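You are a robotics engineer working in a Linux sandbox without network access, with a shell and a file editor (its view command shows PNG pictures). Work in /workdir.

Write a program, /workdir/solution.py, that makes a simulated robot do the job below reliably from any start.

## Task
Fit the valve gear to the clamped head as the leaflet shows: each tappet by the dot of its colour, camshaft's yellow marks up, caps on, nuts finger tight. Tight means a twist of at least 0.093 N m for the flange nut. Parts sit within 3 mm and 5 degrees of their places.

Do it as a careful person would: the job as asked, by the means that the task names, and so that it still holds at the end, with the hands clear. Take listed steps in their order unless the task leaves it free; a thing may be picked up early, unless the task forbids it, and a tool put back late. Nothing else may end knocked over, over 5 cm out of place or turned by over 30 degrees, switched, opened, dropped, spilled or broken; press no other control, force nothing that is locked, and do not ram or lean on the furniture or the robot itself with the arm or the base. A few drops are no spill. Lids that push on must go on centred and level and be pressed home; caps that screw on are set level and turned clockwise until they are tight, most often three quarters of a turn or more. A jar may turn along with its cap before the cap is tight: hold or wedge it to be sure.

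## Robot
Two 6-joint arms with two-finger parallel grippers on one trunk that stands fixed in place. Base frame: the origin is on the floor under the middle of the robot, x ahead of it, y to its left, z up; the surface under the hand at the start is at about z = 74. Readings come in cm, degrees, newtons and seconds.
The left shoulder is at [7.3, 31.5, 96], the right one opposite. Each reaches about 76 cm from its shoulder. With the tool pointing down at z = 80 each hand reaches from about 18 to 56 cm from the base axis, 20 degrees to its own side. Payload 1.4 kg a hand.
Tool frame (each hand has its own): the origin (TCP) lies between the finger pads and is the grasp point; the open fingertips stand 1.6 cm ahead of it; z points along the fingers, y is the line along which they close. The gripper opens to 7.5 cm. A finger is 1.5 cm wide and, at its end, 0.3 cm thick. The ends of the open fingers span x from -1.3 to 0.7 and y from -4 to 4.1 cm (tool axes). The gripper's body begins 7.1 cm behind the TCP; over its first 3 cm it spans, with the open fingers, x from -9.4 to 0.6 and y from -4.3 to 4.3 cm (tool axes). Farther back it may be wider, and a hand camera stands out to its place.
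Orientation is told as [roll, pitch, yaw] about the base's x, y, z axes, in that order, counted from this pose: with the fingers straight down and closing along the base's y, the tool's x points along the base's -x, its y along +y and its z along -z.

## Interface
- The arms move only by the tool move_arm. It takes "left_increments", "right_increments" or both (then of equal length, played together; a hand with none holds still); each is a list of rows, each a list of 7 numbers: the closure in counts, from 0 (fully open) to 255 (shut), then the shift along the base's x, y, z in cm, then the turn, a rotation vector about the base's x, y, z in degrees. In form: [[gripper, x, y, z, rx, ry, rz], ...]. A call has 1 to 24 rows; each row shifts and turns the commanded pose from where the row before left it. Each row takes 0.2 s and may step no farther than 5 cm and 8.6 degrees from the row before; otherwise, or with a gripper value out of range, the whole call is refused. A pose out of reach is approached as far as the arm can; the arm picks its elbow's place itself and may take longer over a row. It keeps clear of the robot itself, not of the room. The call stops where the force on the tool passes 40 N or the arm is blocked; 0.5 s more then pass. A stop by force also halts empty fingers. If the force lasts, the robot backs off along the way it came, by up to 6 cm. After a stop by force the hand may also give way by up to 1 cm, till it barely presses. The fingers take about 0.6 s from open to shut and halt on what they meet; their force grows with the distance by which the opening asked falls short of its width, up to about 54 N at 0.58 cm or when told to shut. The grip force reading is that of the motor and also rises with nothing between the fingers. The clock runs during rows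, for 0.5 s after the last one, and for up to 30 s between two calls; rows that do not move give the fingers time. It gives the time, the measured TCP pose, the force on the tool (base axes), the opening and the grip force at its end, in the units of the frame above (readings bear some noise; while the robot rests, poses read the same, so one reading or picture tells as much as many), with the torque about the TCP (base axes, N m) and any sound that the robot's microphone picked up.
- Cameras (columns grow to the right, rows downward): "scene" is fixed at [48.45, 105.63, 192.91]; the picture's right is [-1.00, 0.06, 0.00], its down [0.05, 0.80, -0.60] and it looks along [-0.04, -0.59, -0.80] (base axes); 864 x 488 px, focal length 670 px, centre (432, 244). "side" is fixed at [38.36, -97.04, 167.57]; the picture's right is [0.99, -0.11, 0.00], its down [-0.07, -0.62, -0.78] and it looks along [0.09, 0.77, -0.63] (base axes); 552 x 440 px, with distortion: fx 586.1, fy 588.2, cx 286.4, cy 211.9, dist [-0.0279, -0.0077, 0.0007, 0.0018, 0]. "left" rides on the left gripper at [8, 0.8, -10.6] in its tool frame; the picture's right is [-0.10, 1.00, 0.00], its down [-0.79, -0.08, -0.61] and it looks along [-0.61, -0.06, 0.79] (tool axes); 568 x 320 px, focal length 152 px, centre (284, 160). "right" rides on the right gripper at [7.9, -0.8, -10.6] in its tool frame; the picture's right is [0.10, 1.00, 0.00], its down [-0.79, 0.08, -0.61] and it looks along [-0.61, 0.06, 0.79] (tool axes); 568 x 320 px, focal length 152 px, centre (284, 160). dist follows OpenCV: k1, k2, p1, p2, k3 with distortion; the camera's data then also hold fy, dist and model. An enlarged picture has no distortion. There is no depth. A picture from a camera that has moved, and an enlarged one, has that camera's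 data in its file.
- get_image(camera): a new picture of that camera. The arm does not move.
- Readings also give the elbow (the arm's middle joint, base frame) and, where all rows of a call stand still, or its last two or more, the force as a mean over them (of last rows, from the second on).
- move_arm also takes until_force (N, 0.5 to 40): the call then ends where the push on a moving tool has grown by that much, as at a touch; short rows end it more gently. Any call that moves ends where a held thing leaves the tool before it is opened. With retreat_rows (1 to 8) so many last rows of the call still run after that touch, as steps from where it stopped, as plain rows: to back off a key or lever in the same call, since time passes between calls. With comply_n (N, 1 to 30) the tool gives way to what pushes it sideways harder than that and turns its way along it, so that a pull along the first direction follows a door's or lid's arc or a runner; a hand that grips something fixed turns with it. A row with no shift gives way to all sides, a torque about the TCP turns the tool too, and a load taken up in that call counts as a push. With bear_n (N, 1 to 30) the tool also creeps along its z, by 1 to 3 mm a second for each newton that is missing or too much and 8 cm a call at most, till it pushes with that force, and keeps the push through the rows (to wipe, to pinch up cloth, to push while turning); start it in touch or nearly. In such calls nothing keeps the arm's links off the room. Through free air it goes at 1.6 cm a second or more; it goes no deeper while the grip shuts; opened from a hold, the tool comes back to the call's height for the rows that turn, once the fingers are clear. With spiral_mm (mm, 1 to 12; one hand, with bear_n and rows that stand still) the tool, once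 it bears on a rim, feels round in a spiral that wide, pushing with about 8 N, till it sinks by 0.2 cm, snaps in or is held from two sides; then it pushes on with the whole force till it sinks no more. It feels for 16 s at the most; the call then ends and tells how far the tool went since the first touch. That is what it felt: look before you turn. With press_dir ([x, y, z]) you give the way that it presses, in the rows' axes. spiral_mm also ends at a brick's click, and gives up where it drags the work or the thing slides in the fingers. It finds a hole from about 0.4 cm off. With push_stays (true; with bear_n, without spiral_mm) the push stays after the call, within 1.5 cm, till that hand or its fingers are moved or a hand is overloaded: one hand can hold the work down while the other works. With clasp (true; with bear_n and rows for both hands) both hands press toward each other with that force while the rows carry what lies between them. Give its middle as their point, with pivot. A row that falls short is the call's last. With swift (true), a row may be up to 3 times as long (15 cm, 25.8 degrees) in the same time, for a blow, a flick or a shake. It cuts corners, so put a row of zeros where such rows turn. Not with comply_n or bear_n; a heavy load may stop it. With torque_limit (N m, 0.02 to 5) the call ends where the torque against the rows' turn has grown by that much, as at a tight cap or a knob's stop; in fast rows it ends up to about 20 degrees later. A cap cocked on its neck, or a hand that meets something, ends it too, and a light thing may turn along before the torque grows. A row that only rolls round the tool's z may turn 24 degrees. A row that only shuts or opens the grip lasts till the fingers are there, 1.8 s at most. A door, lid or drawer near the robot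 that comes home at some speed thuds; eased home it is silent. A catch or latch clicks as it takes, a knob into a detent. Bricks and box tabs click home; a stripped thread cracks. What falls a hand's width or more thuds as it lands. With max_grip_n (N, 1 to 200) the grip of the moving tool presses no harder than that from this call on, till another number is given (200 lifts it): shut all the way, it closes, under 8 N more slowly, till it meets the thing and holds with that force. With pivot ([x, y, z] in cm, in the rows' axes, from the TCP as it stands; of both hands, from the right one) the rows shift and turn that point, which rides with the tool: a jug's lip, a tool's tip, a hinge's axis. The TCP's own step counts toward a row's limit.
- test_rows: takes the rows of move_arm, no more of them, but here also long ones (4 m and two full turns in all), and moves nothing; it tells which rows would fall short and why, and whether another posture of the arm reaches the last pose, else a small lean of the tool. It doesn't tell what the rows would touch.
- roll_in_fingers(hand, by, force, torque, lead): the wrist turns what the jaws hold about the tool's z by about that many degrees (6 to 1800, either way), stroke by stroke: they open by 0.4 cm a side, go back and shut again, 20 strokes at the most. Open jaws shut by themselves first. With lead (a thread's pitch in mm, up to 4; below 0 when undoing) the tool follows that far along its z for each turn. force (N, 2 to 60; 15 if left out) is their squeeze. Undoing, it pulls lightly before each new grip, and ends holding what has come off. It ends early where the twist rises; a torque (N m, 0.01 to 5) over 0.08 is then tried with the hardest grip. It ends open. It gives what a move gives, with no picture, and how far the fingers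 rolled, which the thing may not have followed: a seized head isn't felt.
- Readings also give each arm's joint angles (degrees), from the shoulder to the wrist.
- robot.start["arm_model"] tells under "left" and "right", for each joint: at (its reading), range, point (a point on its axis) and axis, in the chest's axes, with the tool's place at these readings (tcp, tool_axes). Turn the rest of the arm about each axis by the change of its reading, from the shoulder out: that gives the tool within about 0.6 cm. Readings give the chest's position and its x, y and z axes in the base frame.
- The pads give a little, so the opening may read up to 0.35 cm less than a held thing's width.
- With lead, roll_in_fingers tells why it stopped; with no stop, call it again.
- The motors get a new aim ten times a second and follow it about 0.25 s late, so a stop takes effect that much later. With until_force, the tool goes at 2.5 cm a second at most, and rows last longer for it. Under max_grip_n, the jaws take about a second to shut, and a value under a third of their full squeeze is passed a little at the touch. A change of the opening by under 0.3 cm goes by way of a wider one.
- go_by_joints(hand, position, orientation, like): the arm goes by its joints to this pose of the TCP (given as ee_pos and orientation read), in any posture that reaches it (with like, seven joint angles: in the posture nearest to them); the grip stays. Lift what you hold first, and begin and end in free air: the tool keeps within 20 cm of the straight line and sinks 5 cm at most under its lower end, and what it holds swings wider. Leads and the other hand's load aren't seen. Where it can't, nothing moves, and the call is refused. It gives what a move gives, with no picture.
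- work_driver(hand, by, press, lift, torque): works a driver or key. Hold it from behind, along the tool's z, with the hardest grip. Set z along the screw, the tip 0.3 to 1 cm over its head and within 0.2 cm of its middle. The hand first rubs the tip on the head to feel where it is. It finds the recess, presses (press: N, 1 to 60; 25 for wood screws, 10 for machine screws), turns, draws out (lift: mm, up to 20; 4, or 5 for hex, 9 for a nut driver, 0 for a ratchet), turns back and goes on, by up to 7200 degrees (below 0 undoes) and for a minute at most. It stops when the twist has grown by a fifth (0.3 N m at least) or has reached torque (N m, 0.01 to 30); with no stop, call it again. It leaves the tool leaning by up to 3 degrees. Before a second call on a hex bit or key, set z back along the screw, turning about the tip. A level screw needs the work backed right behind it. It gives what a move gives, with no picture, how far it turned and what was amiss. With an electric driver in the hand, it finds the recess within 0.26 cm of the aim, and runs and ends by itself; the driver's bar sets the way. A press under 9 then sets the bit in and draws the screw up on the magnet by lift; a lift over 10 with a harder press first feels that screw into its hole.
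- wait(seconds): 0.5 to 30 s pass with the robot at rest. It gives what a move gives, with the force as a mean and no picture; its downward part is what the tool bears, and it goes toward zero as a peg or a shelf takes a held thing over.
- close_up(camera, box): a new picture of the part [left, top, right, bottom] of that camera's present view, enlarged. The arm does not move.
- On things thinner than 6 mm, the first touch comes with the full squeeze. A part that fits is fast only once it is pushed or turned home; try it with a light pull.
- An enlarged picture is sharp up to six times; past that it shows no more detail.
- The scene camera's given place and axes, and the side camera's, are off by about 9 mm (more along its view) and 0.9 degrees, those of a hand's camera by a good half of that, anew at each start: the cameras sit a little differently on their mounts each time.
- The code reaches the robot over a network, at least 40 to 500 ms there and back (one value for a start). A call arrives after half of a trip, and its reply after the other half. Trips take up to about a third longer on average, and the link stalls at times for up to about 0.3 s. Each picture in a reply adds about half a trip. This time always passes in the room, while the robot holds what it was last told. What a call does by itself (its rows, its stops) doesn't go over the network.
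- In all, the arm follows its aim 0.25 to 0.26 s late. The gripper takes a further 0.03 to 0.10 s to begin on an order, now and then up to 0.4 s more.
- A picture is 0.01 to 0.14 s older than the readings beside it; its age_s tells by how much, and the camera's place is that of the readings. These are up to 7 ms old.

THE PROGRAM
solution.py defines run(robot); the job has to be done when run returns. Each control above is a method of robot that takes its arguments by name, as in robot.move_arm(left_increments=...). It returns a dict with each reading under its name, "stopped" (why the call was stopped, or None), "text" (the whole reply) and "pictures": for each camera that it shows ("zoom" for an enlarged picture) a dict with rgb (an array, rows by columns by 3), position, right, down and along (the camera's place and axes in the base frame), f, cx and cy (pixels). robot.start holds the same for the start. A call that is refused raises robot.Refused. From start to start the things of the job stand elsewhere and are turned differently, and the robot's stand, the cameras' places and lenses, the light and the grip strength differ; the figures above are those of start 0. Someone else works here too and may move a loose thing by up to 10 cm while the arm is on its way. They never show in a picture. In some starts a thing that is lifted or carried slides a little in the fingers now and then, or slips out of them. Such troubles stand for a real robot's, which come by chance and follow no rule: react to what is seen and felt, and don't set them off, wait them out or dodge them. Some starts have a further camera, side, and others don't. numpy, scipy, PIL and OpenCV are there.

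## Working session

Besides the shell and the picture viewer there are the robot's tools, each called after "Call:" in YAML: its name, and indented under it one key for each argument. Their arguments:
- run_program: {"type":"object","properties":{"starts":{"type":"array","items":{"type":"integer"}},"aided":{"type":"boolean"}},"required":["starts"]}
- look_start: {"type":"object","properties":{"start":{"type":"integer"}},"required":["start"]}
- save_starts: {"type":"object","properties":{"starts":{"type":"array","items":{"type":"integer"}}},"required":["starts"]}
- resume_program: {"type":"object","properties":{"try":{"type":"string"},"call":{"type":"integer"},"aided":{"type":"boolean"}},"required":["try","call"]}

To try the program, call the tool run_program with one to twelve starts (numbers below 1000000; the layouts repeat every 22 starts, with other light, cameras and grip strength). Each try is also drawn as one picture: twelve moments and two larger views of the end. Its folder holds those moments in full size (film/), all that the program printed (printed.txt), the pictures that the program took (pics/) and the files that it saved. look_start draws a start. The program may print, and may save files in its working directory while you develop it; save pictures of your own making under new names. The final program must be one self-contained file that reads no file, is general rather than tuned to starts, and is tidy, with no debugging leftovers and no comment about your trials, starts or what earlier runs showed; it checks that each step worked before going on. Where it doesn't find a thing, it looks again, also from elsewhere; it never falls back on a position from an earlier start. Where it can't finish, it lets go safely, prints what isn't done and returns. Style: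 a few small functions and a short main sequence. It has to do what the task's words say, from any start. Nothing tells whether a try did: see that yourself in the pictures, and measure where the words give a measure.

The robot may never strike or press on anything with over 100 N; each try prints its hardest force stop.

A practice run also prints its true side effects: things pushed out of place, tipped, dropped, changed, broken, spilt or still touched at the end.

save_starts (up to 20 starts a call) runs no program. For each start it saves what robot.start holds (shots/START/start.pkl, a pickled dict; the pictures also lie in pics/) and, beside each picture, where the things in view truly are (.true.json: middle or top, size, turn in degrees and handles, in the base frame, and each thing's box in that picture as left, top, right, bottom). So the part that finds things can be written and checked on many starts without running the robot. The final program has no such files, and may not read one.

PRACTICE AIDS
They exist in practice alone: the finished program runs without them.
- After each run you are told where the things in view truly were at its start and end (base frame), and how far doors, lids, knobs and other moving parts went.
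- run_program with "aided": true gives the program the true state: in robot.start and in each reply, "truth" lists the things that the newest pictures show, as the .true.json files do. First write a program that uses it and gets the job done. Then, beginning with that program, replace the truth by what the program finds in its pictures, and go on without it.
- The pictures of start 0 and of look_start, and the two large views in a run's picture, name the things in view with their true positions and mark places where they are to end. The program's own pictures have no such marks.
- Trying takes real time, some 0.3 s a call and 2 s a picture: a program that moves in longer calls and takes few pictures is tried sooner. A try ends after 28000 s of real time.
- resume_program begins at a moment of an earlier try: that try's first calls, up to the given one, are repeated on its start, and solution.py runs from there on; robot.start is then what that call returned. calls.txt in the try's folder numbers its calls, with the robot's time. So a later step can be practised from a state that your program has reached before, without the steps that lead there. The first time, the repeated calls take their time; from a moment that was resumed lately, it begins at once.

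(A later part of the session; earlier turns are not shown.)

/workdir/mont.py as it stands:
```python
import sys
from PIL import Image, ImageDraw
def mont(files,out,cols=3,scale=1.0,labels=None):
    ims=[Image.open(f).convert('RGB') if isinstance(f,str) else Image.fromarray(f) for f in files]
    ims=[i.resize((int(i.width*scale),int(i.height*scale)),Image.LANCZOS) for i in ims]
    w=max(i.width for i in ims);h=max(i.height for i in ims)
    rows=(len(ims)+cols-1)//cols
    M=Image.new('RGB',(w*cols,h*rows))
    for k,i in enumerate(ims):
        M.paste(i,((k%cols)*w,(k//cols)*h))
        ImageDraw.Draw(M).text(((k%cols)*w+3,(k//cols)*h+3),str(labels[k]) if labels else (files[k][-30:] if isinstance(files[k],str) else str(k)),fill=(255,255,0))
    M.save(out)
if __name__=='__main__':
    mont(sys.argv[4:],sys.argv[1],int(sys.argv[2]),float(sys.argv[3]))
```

View /workdir/tmp/m1.png

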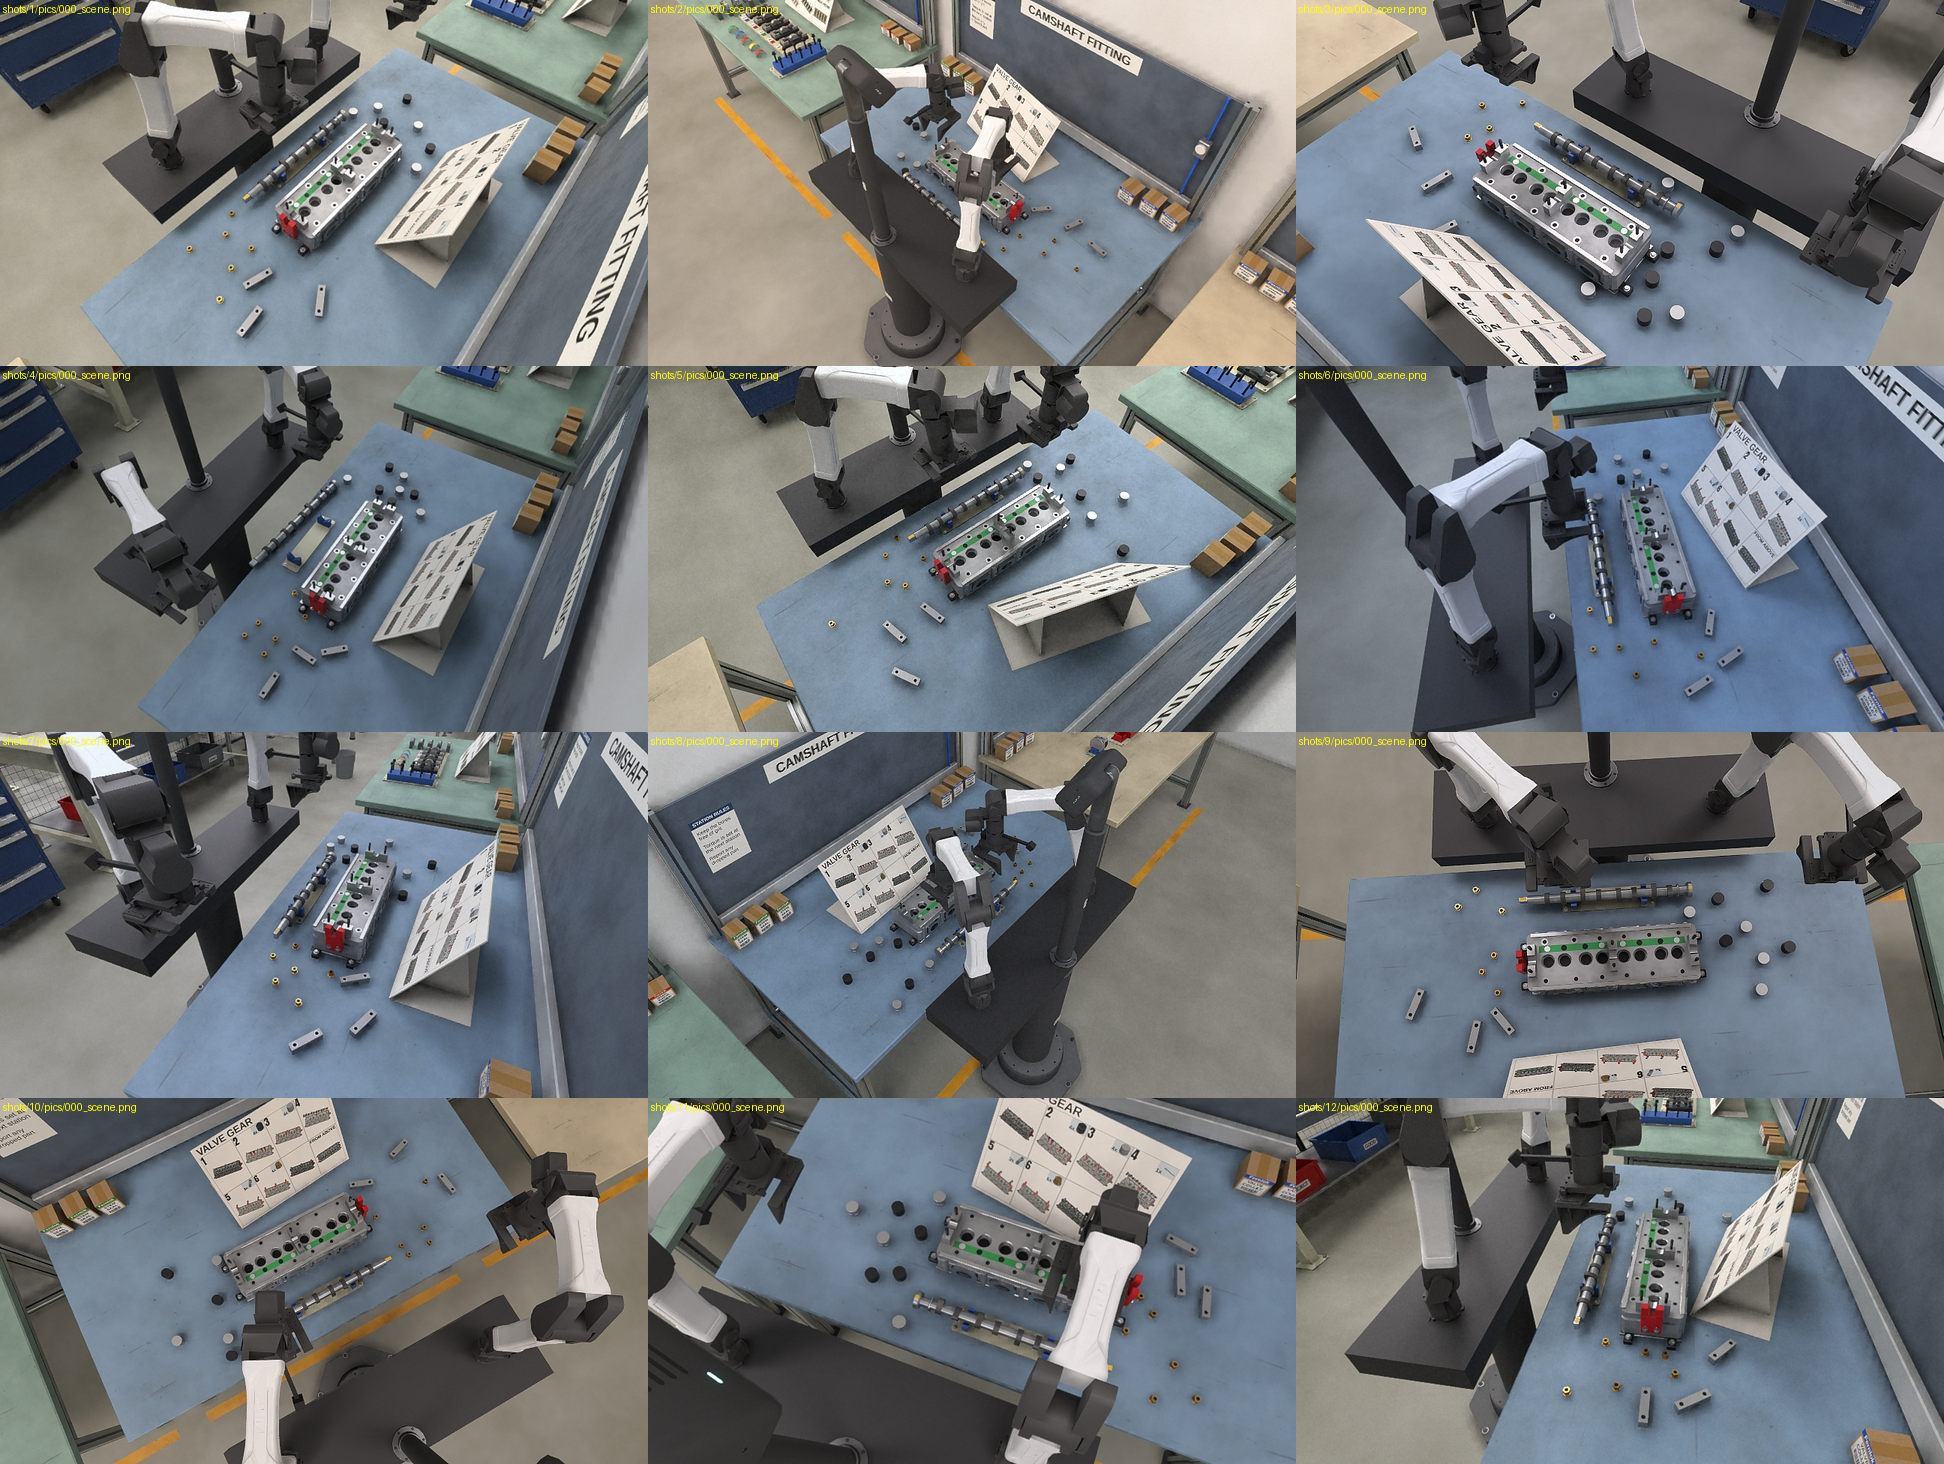

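View /workdir/tmp/m2.png

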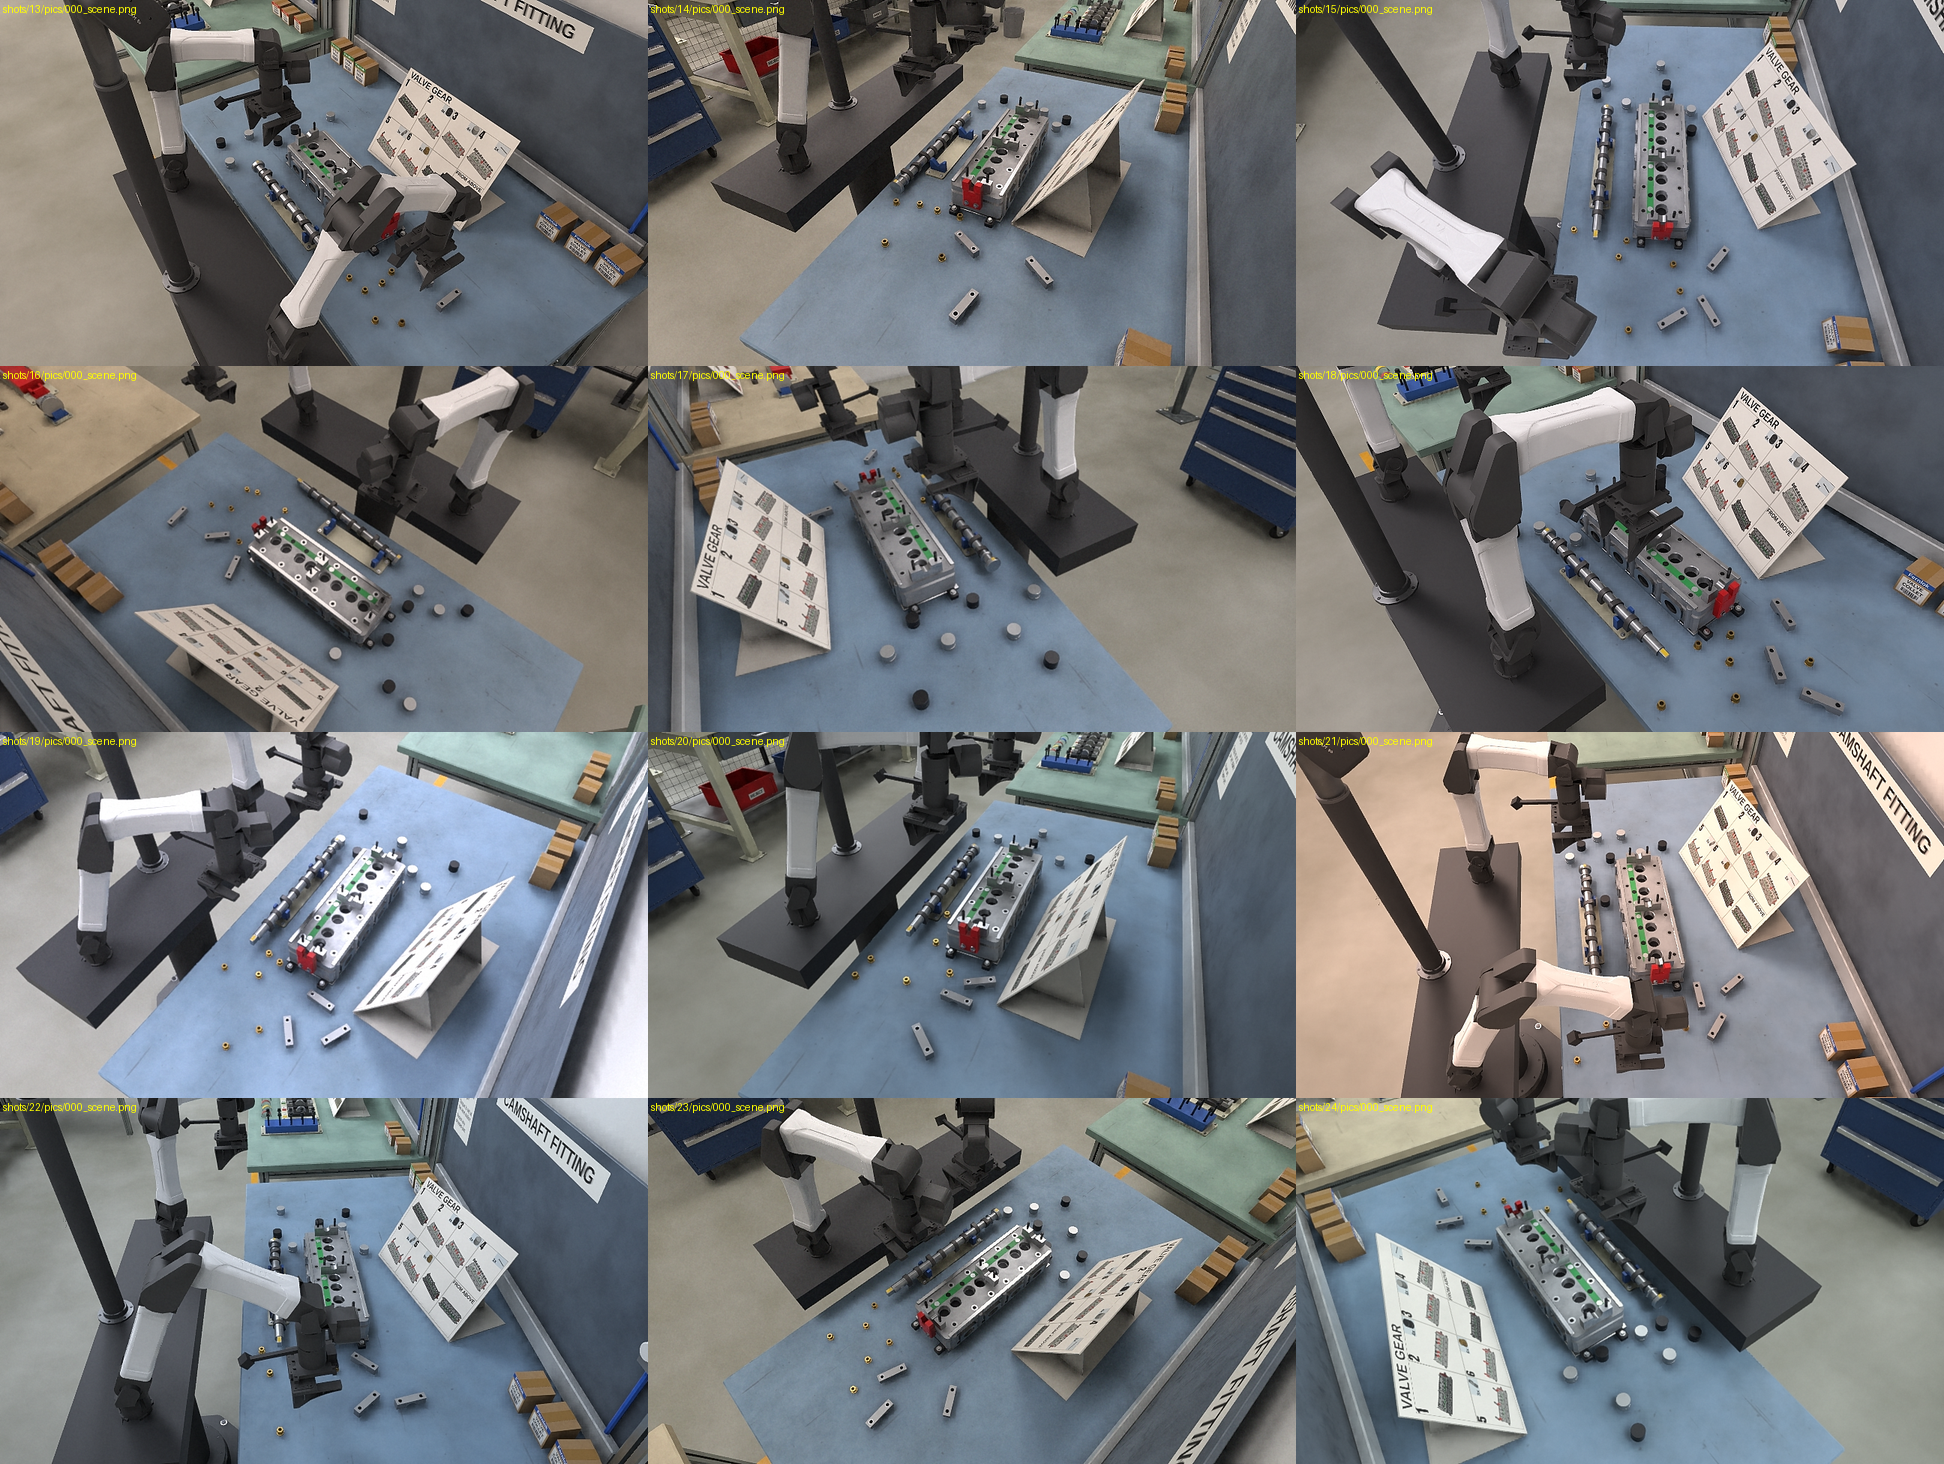

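```bash
cd /workdir; cat > truth.py <<'E'
import json,glob
def truth(i):
    T={}
    for f in glob.glob(f'shots/{i}/pics/*.true.json'):
        for t in json.load(open(f))['things']:
            T[(t['name'],tuple(t['centre']))]=t
    return list(T.values())
E
python3 -c "
from truth import *
import collections
for i in range(40):
    T=truth(i)
    c=collections.Counter(t['name'] for t in T)
    cs=[t for t in T if t['name']=='camshaft']
    print(i,dict(c),[(t['centre'],t['yaw'],t['tilt'],t['size']) for t in cs])
import numpy as np
for n in ['silver tappet','black tappet','camshaft cap','flange nut']:
    P=np.array([t['centre']+[t['tilt']] for i in range(40) for t in truth(i) if t['name']==n]); print(n,P.min(0),P.max(0))
print(set(k for i in range(40) for t in truth(i) for k in t))
"
```

```text
0 {'camshaft': 1, 'silver tappet': 4, 'black tappet': 4, 'camshaft cap': 3, 'flange nut': 4} [([36.5, 14.3, 77.9], -90.0, 0, [45.2, 4.2, 4.2])]
1 {'camshaft': 1, 'silver tappet': 4, 'black tappet': 4, 'camshaft cap': 3, 'flange nut': 4} [([26.5, -0.7, 77.9], -90.0, 0, [45.2, 4.2, 4.2])]
2 {'camshaft': 1, 'silver tappet': 4, 'black tappet': 4, 'camshaft cap': 3, 'flange nut': 4} [([21.5, -0.7, 77.9], -90.0, 0, [45.2, 4.2, 4.2])]
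3 {'camshaft': 1, 'silver tappet': 4, 'black tappet': 4, 'camshaft cap': 3, 'flange nut': 4} [([26.5, -25.7, 77.9], -90.0, 0, [45.2, 4.2, 4.2])]
4 {'camshaft': 1, 'silver tappet': 4, 'black tappet': 4, 'camshaft cap': 3, 'flange nut': 4} [([28.3, 9.1, 76.0], -96.0, 91, [45.2, 4.2, 4.2])]
5 {'camshaft': 1, 'silver tappet': 4, 'black tappet': 4, 'camshaft cap': 3, 'flange nut': 4} [([26.5, 4.3, 77.9], -90.0, 0, [45.2, 4.2, 4.2])]
6 {'camshaft': 1, 'silver tappet': 4, 'black tappet': 4, 'camshaft cap': 3, 'flange nut': 4} [([36.5, -0.7, 77.9], -90.0, 0, [45.2, 4.2, 4.2])]
7 {'camshaft': 1, 'silver tappet': 4, 'black tappet': 4, 'camshaft cap': 3, 'flange nut': 4} [([36.5, 4.3, 77.9], -90.0, 0, [45.2, 4.2, 4.2])]
8 {'camshaft': 1, 'silver tappet': 4, 'black tappet': 4, 'camshaft cap': 3, 'flange nut': 4} [([31.5, -0.7, 77.9], -90.0, 0, [45.2, 4.2, 4.2])]
9 {'camshaft': 1, 'silver tappet': 4, 'black tappet': 4, 'camshaft cap': 3, 'flange nut': 4} [([26.5, -0.7, 77.9], -90.0, 0, [45.2, 4.2, 4.2])]
10 {'camshaft': 1, 'silver tappet': 4, 'black tappet': 4, 'camshaft cap': 3, 'flange nut': 4} [([41.5, -0.7, 77.9], -90.0, 0, [45.2, 4.2, 4.2])]
11 {'camshaft': 1, 'silver tappet': 4, 'black tappet': 4, 'camshaft cap': 3, 'flange nut': 4} [([31.5, -20.7, 77.9], -90.0, 0, [45.2, 4.2, 4.2])]
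12 {'camshaft': 1, 'silver tappet': 4, 'black tappet': 4, 'camshaft cap': 3, 'flange nut': 4} [([31.5, -0.7, 77.9], -90.0, 0, [45.2, 4.2, 4.2])]
13 {'camshaft': 1, 'silver tappet': 4, 'black tappet': 4, 'camshaft cap': 3, 'flange nut': 4} [([31.5, 9.3, 77.9], -90.0, 0, [45.2, 4.2, 4.2])]
14 {'camshaft': 1, 'silver tappet': 4, 'black tappet': 4, 'camshaft cap': 3, 'flange nut': 4} [([26.1, 4.7, 76.0], 89.0, 1, [45.2, 4.2, 4.2])]
15 {'camshaft': 1, 'silver tappet': 4, 'black tappet': 4, 'camshaft cap': 3, 'flange nut': 4} [([36.5, 4.3, 77.9], -90.0, 0, [45.2, 4.2, 4.2])]
16 {'camshaft': 1, 'silver tappet': 4, 'black tappet': 4, 'camshaft cap': 3, 'flange nut': 4} [([25.4, 2.2, 76.0], -96.0, 1, [45.2, 4.2, 4.2])]
17 {'camshaft': 1, 'silver tappet': 4, 'black tappet': 4, 'camshaft cap': 3, 'flange nut': 4} [([26.5, 9.3, 77.9], -90.0, 0, [45.2, 4.2, 4.2])]
18 {'camshaft': 1, 'silver tappet': 4, 'black tappet': 4, 'camshaft cap': 3, 'flange nut': 4} [([31.5, -20.7, 77.9], -90.0, 0, [45.2, 4.2, 4.2])]
19 {'camshaft': 1, 'silver tappet': 4, 'black tappet': 4, 'camshaft cap': 3, 'flange nut': 4} [([31.5, 19.3, 77.9], -90.0, 0, [45.2, 4.2, 4.2])]
20 {'camshaft': 1, 'silver tappet': 4, 'black tappet': 4, 'camshaft cap': 3, 'flange nut': 4} [([26.5, 4.3, 77.9], -90.0, 0, [45.2, 4.2, 4.2])]
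21 {'camshaft': 1, 'silver tappet': 4, 'black tappet': 4, 'camshaft cap': 3, 'flange nut': 4} [([36.5, 14.3, 77.9], -90.0, 0, [45.2, 4.2, 4.2])]
22 {'camshaft': 1, 'silver tappet': 4, 'black tappet': 4, 'camshaft cap': 3, 'flange nut': 4} [([36.5, 14.3, 77.9], -90.0, 0, [45.2, 4.2, 4.2])]
23 {'camshaft': 1, 'silver tappet': 4, 'black tappet': 4, 'camshaft cap': 3, 'flange nut': 4} [([26.5, -0.7, 77.9], -90.0, 0, [45.2, 4.2, 4.2])]
24 {'camshaft': 1, 'silver tappet': 4, 'black tappet': 4, 'camshaft cap': 3, 'flange nut': 4} [([21.5, -0.7, 77.9], -90.0, 0, [45.2, 4.2, 4.2])]
25 {'camshaft': 1, 'silver tappet': 4, 'black tappet': 4, 'camshaft cap': 3, 'flange nut': 4} [([26.5, -25.7, 77.9], -90.0, 0, [45.2, 4.2, 4.2])]
26 {'camshaft': 1, 'silver tappet': 4, 'black tappet': 4, 'camshaft cap': 3, 'flange nut': 4} [([28.3, 9.1, 76.0], -96.0, 91, [45.2, 4.2, 4.2])]
27 {'camshaft': 1, 'silver tappet': 4, 'black tappet': 4, 'camshaft cap': 3, 'flange nut': 4} [([26.5, 4.3, 77.9], -90.0, 0, [45.2, 4.2, 4.2])]
28 {'camshaft': 1, 'silver tappet': 4, 'black tappet': 4, 'camshaft cap': 3, 'flange nut': 4} [([36.5, -0.7, 77.9], -90.0, 0, [45.2, 4.2, 4.2])]
29 {'camshaft': 1, 'silver tappet': 4, 'black tappet': 4, 'camshaft cap': 3, 'flange nut': 4} [([36.5, 4.3, 77.9], -90.0, 0, [45.2, 4.2, 4.2])]
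30 {'camshaft': 1, 'silver tappet': 4, 'black tappet': 4, 'camshaft cap': 3, 'flange nut': 4} [([31.5, -0.7, 77.9], -90.0, 0, [45.2, 4.2, 4.2])]
31 {'camshaft': 1, 'silver tappet': 4, 'black tappet': 4, 'camshaft cap': 3, 'flange nut': 4} [([26.5, -0.7, 77.9], -90.0, 0, [45.2, 4.2, 4.2])]
32 {'camshaft': 1, 'silver tappet': 4, 'black tappet': 4, 'camshaft cap': 3, 'flange nut': 4} [([41.5, -0.7, 77.9], -90.0, 0, [45.2, 4.2, 4.2])]
33 {'camshaft': 1, 'silver tappet': 4, 'black tappet': 4, 'camshaft cap': 3, 'flange nut': 4} [([31.5, -20.7, 77.9], -90.0, 0, [45.2, 4.2, 4.2])]
34 {'camshaft': 1, 'silver tappet': 4, 'black tappet': 4, 'camshaft cap': 3, 'flange nut': 4} [([31.5, -0.7, 77.9], -90.0, 0, [45.2, 4.2, 4.2])]
35 {'camshaft': 1, 'silver tappet': 4, 'black tappet': 4, 'camshaft cap': 3, 'flange nut': 4} [([31.5, 9.3, 77.9], -90.0, 0, [45.2, 4.2, 4.2])]
36 {'camshaft': 1, 'silver tappet': 4, 'black tappet': 4, 'camshaft cap': 3, 'flange nut': 4} [([26.1, 4.7, 76.0], 89.0, 1, [45.2, 4.2, 4.2])]
37 {'camshaft': 1, 'silver tappet': 4, 'black tappet': 4, 'camshaft cap': 3, 'flange nut': 4} [([36.5, 4.3, 77.9], -90.0, 0, [45.2, 4.2, 4.2])]
38 {'camshaft': 1, 'silver tappet': 4, 'black tappet': 4, 'camshaft cap': 3, 'flange nut': 4} [([25.4, 2.2, 76.0], -96.0, 1, [45.2, 4.2, 4.2])]
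39 {'camshaft': 1, 'silver tappet': 4, 'black tappet': 4, 'camshaft cap': 3, 'flange nut': 4} [([26.5, 9.3, 77.9], -90.0, 0, [45.2, 4.2, 4.2])]
silver tappet [ 20.2 -10.4  75.3   0. ] [68.4 60.6 75.3  0. ]
black tappet [19.3 -0.5 75.3  0. ] [74.4 60.5 75.3  0. ]
camshaft cap [ 36.1 -72.9  75.    0. ] [73.8 -7.  75.   0. ]
flange nut [ 18.9 -62.2  74.7   0. ] [58.7 -2.  74.7  0. ]
{'box', 'foot_top_z', 'yaw', 'name', 'tilt', 'size', 'centre'}
```

Call:
look_start:
  start: 14

```text
time: 0.0
left_ee_pos: [28.57, 17.5, 101.9]
left_orientation: [0.2, -0.1, 0.0]
left_force: [-0.7, 0.2, 0.0]
left_wrist_torque: [0.02, 0.03, 0.01]
left_opening: 7.5
left_grasp_force: 0.1
left_joint angles: [25.0, 6.0, 0.0, 89.3, 84.7, 90.2, 25.0]
left_elbow: [10.28, 28.0, 122.3]
right_ee_pos: [26.61, -6.05, 101.83]
right_orientation: [0.2, 0.2, 0.1]
right_force: [-0.2, 0.3, 0.6]
right_wrist_torque: [-0.01, 0.04, -0.01]
right_opening: 7.5
right_grasp_force: 0.1
right_joint angles: [43.6, 17.2, 0.0, 75.9, 86.8, 89.7, 43.6]
right_elbow: [13.1, -23.2, 121.22]
chest position: [-0.01, -0.0, 95.99]
chest axes: [[1.0, 0.0, 0.0], [0.0, 1.0, 0.0], [0.0, 0.0, 1.0]]
pictures: runs/003_start14/pics/000_scene.png, runs/003_start14/pics/000_right.png, runs/003_start14/pics/000_left.png, runs/003_start14/pics/000_side.png
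```

```bash
cd /workdir; python3 mont.py tmp/m1.png 2 1.1 runs/003_start14/pics/000_{scene,side,left,right}.png
```

```text
(no output)
```

View /workdir/tmp/m1.png

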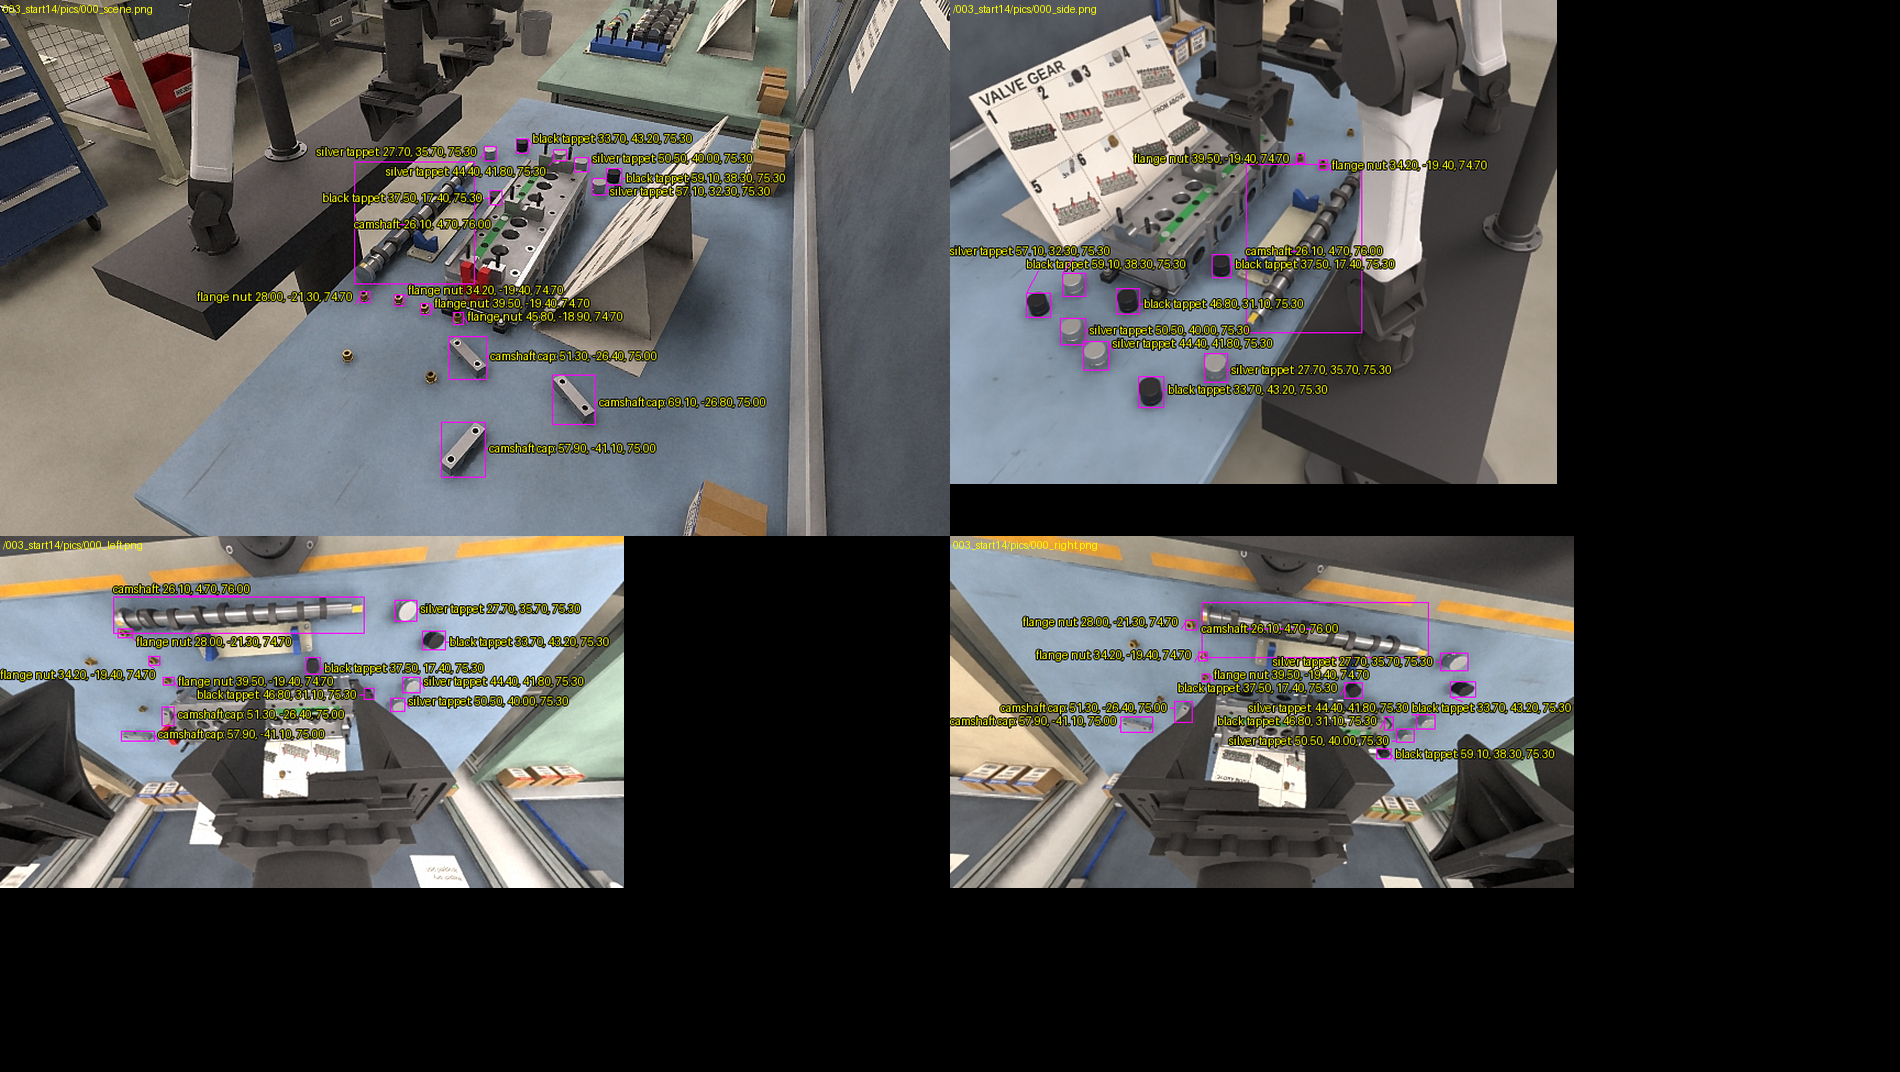

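```bash
cd /workdir; cat > solution.py <<'E'
import numpy as np, pickle, time
from PIL import Image
def proj(p,P):
    d=np.asarray(P,float)-p['position']
    z=d@p['along']
    return np.array([p['cx']+p['f']*(d@p['right'])/z,p['cy']+p['f']*(d@p['down'])/z])
def run(robot):
    print([a for a in dir(robot) if not a.startswith('_')])
    print(robot.start.get('truth'))
    s=robot.start['pictures']['scene']
    def cu(name,cam,box):
        t=time.time()
        r=robot.close_up(camera=cam,box=[int(b) for b in box])
        z=r['pictures']['zoom']
        print(name,time.time()-t,r['text'][:300],{k:v for k,v in z.items() if k!='rgb'},z['rgb'].shape, list(r))
    cu('leaf','scene',[430,0,760,200])
    cu('leaf','scene',[430,0,600,110])
    cu('leaf','scene',[560,0,730,110])
    cu('leaf','scene',[430,50,600,160])
    cu('leaf','scene',[560,80,730,190])
    cu('head','scene',[360,130,560,260])
    cu('cam','scene',[340,230,520,350])
    cu('cam','scene',[520,280,700,400])
    cu('right','right',[200,60,368,200])
    cu('right','right',[0,0,568,320])
    cu('left','left',[234,100,334,200])
E
```

```text
(no output)
```

Call:
run_program:
  starts: [11]
  aided: true

```text
start 11: the program ran to its end; ended at 4 s after 11 calls; force stops 0; side effects: none; picture: runs/004_start11/film.png
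truly, at the start (base frame, cm): camshaft middle [31.5, -20.7, 77.9], turned -90.0 degrees; silver tappet middle [25.6, 3.6, 75.3], turned 38.0 degrees; black tappet middle [34.0, 14.3, 75.3], turned 10.0 degrees; black tappet middle [48.1, 7.8, 75.3], turned -27.0 degrees; silver tappet middle [48.4, 26.0, 75.3], turned 23.0 degrees; silver tappet middle [43.4, 15.5, 75.3], turned 125.0 degrees; black tappet middle [36.6, 8.4, 75.3], turned 171.0 degrees; black tappet middle [52.3, 15.6, 75.3], turned 16.0 degrees; silver tappet middle [58.4, 7.1, 75.3], turned 36.0 degrees; camshaft cap middle [66.8, -51.5, 75.0], turned 168.0 degrees; camshaft cap middle [57.8, -53.2, 75.0], turned 103.0 degrees; camshaft cap middle [54.7, -59.8, 75.0], turned -82.0 degrees; flange nut middle [47.9, -49.4, 74.7], turned 165.0 degrees; flange nut middle [51.0, -45.7, 74.7], turned -64.0 degrees; flange nut middle [29.4, -54.0, 74.7], turned 175.0 degrees; flange nut middle [41.8, -44.6, 74.7], turned -15.0 degrees
truly, at the end (base frame, cm): camshaft middle [31.5, -20.7, 77.9], turned -90.0 degrees; silver tappet middle [25.6, 3.6, 75.3], turned 38.0 degrees; black tappet middle [34.0, 14.3, 75.3], turned 10.0 degrees; black tappet middle [48.1, 7.8, 75.3], turned -27.0 degrees; silver tappet middle [48.4, 26.0, 75.3], turned 23.0 degrees; silver tappet middle [43.4, 15.5, 75.3], turned 125.0 degrees; black tappet middle [36.6, 8.4, 75.3], turned 171.0 degrees; black tappet middle [52.3, 15.6, 75.3], turned 16.0 degrees; silver tappet middle [58.4, 7.1, 75.3], turned 36.0 degrees; camshaft cap middle [66.8, -51.5, 75.0], turned 168.0 degrees; camshaft cap middle [57.8, -53.2, 75.0], turned 103.0 degrees; camshaft cap middle [54.7, -59.8, 75.0], turned -82.0 degrees; flange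 nut middle [47.9, -49.4, 74.7], turned 165.0 degrees; flange nut middle [51.0, -45.7, 74.7], turned -64.0 degrees; flange nut middle [29.4, -54.0, 74.7], turned 175.0 degrees; flange nut middle [41.8, -44.6, 74.7], turned -15.0 degrees
; it has an f, cx and cy of its own', 'truth', 'pictures']
head 0.7540383338928223 3.75 times; it has an f, cx and cy of its own {'position': array([  3.04, -24.13, 185.63]), 'right': array([ 0.3529, -0.9356,  0.    ]), 'down': array([-0.8724, -0.3291, -0.3615]), 'along': array([ 0.3382,  0.1276, -0.9324]), 'f': 2516.5, 'cx': 326.9, 'cy': 427.9, 'age_s': 0.082} (488, 864, 3) ['stopped', 'text', '3.75 times; it has an f, cx and cy of its own', 'truth', 'pictures']
cam 0.9431183338165283 4.07 times; it has an f, cx and cy of its own {'position': array([  3.04, -24.13, 185.63]), 'right': array([ 0.3529, -0.9356,  0.    ]), 'down': array([-0.8724, -0.3291, -0.3615]), 'along': array([ 0.3382,  0.1276, -0.9324]), 'f': 2726.2, 'cx': 440.1, 'cy': 56.9, 'age_s': 0.07} (488, 864, 3) ['stopped', 'text', '4.07 times; it has an f, cx and cy of its own', 'truth', 'pictures']
cam 0.8633651733398438 4.07 times; it has an f, cx and cy of its own {'position': array([  3.04, -24.13, 185.63]), 'right': array([ 0.3529, -0.9356,  0.    ]), 'down': array([-0.8724, -0.3291, -0.3615]), 'along': array([ 0.3382,  0.1276, -0.9324]), 'f': 2726.2, 'cx': -291.9, 'cy': -146.4, 'age_s': 0.106} (488, 864, 3) ['stopped', 'text', '4.07 times; it has an f, cx and cy of its own', 'truth', 'pictures']
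right 0.6060009002685547 2.29 times; it has an f, cx and cy of its own {'position': array([ 23.87, -31.08, 112.56]), 'right': array([-0.1049,  0.9944,  0.0054]), 'down': array([0.7846, 0.0794, 0.6149]), 'along': array([ 0.611 ,  0.0687, -0.7886]), 'f': 347.1, 'cx': 284.0, 'cy': 228.6, 'age_s': 0.038} (320, 568, 3) ['stopped', 'text', '2.29 times; it has an f, cx and cy of its own', 'truth', 'pictures']
right 0.5765299797058105 1.00 times; it has an f, cx and cy of its own {'position': array([ 23.87, -31.08, 112.56]), 'right': array([-0.1049,  0.9944,  0.0054]), 'down': array([0.7846, 0.0793, 0.6149]), 'along': array([ 0.611 ,  0.0687, -0.7886]), 'f': 151.8, 'cx': 284.0, 'cy': 160.0, 'age_s': 0.027} (320, 568, 3) ['stopped', 'text', '1.00 times; it has an f, cx and cy of its own', 'truth', 'pictures']
left 0.484083890914917 3.20 times; it has an f, cx and cy of its own {'position': array([ 22.72,  30.77, 112.59]), 'right': array([0.105 , 0.9945, 0.0053]), 'down': array([ 0.7842, -0.086 ,  0.6145]), 'along': array([ 0.6116, -0.0603, -0.7888]), 'f': 485.9, 'cx': 284.0, 'cy': 192.0, 'age_s': 0.053} (320, 568, 3) ['stopped', 'text', '3.20 times; it has an f, cx and cy of its own', 'truth', 'pictures']
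```

```bash
cd /workdir; ls -R runs/004_start11; cat runs/004_start11/calls.txt; head -c 1500 runs/004_start11/printed.txt; python3 mont.py tmp/m1.png 2 1.1 $(ls runs/004_start11/pics/*zoom*.png | head -8)
```

```text
runs/004_start11:
calls.txt
film
film.png
pics
printed.txt
solution.py

runs/004_start11/film:
00_0s.png
01_0s.png
02_0s.png
03_0s.png
04_0s.png
05_0s.png
06_4s.png
07_4s.png
08_4s.png
09_4s.png
10_4s.png
11_4s.png

runs/004_start11/pics:
000_left.json
000_left.png
000_right.json
000_right.png
000_scene.json
000_scene.png
000_side.json
000_side.png
001_zoom.json
001_zoom.png
002_zoom.json
002_zoom.png
003_zoom.json
003_zoom.png
004_zoom.json
004_zoom.png
005_zoom.json
005_zoom.png
006_zoom.json
006_zoom.png
007_zoom.json
007_zoom.png
008_zoom.json
008_zoom.png
009_zoom.json
009_zoom.png
010_zoom.json
010_zoom.png
011_zoom.json
011_zoom.png
1 0.2 s close_up
2 0.5 s close_up
3 0.9 s close_up
4 1.3 s close_up
5 1.7 s close_up
6 2.1 s close_up
7 2.5 s close_up
8 2.8 s close_up
9 3.2 s close_up
10 3.6 s close_up
11 4.0 s close_up
['Refused', 'start']
[{'name': 'camshaft', 'centre': [31.5, -20.7, 77.9], 'size': [45.2, 4.2, 4.2], 'yaw': -90.0, 'tilt': 0, 'foot_top_z': [75.8, 80.0]}, {'name': 'silver tappet', 'centre': [25.6, 3.6, 75.3], 'size': [3.1, 3.1, 2.6], 'yaw': 38.0, 'tilt': 0, 'foot_top_z': [74.0, 76.6]}, {'name': 'black tappet', 'centre': [34.0, 14.3, 75.3], 'size': [3.1, 3.1, 2.6], 'yaw': 10.0, 'tilt': 0, 'foot_top_z': [74.0, 76.6]}, {'name': 'black tappet', 'centre': [48.1, 7.8, 75.3], 'size': [3.1, 3.1, 2.6], 'yaw': -27.0, 'tilt': 0, 'foot_top_z': [74.0, 76.6]}, {'name': 'silver tappet', 'centre': [48.4, 26.0, 75.3], 'size': [3.1, 3.1, 2.6], 'yaw': 23.0, 'tilt': 0, 'foot_top_z': [74.0, 76.6]}, {'name': 'silver tappet', 'centre': [43.4, 15.5, 75.3], 'size':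 [3.1, 3.1, 2.6], 'yaw': 125.0, 'tilt': 0, 'foot_top_z': [74.0, 76.6]}, {'name': 'black tappet', 'centre': [36.6, 8.4, 75.3], 'size': [3.1, 3.1, 2.6], 'yaw': 171.0, 'tilt': 0, 'foot_top_z': [74.0, 76.6]}, {'name': 'black tappet', 'centre': [52.3, 15.6, 75.3], 'size': [3.1, 3.1, 2.6], 'yaw': 16.0, 'tilt': 0, 'foot_top_z': [74.0, 76.6]}, {'name': 'silver tappet', 'centre': [58.4, 7.1, 75.3], 'size': [3.1, 3.1, 2.6], 'yaw': 36.0, 'tilt': 0, 'foot_top_z': [74.0, 76.6]}, {'name': 'camshaft cap', 'centre': [66.8, -51.5, 75.0], 'size': [1.8, 7.6, 2.0], 'yaw': 168.0, 'tilt': 0, 'foot_top_z': [74.0, 76.0]}, {'name': 'camshaft cap', 'centre': [57.8, -53.2, 75.0], 'size': [1.8, 7.6, 2.0], 'yaw': 103.0, 'tilt': 0, 'foot_top_z': [74.0, 76.0]}, {'name': 
```

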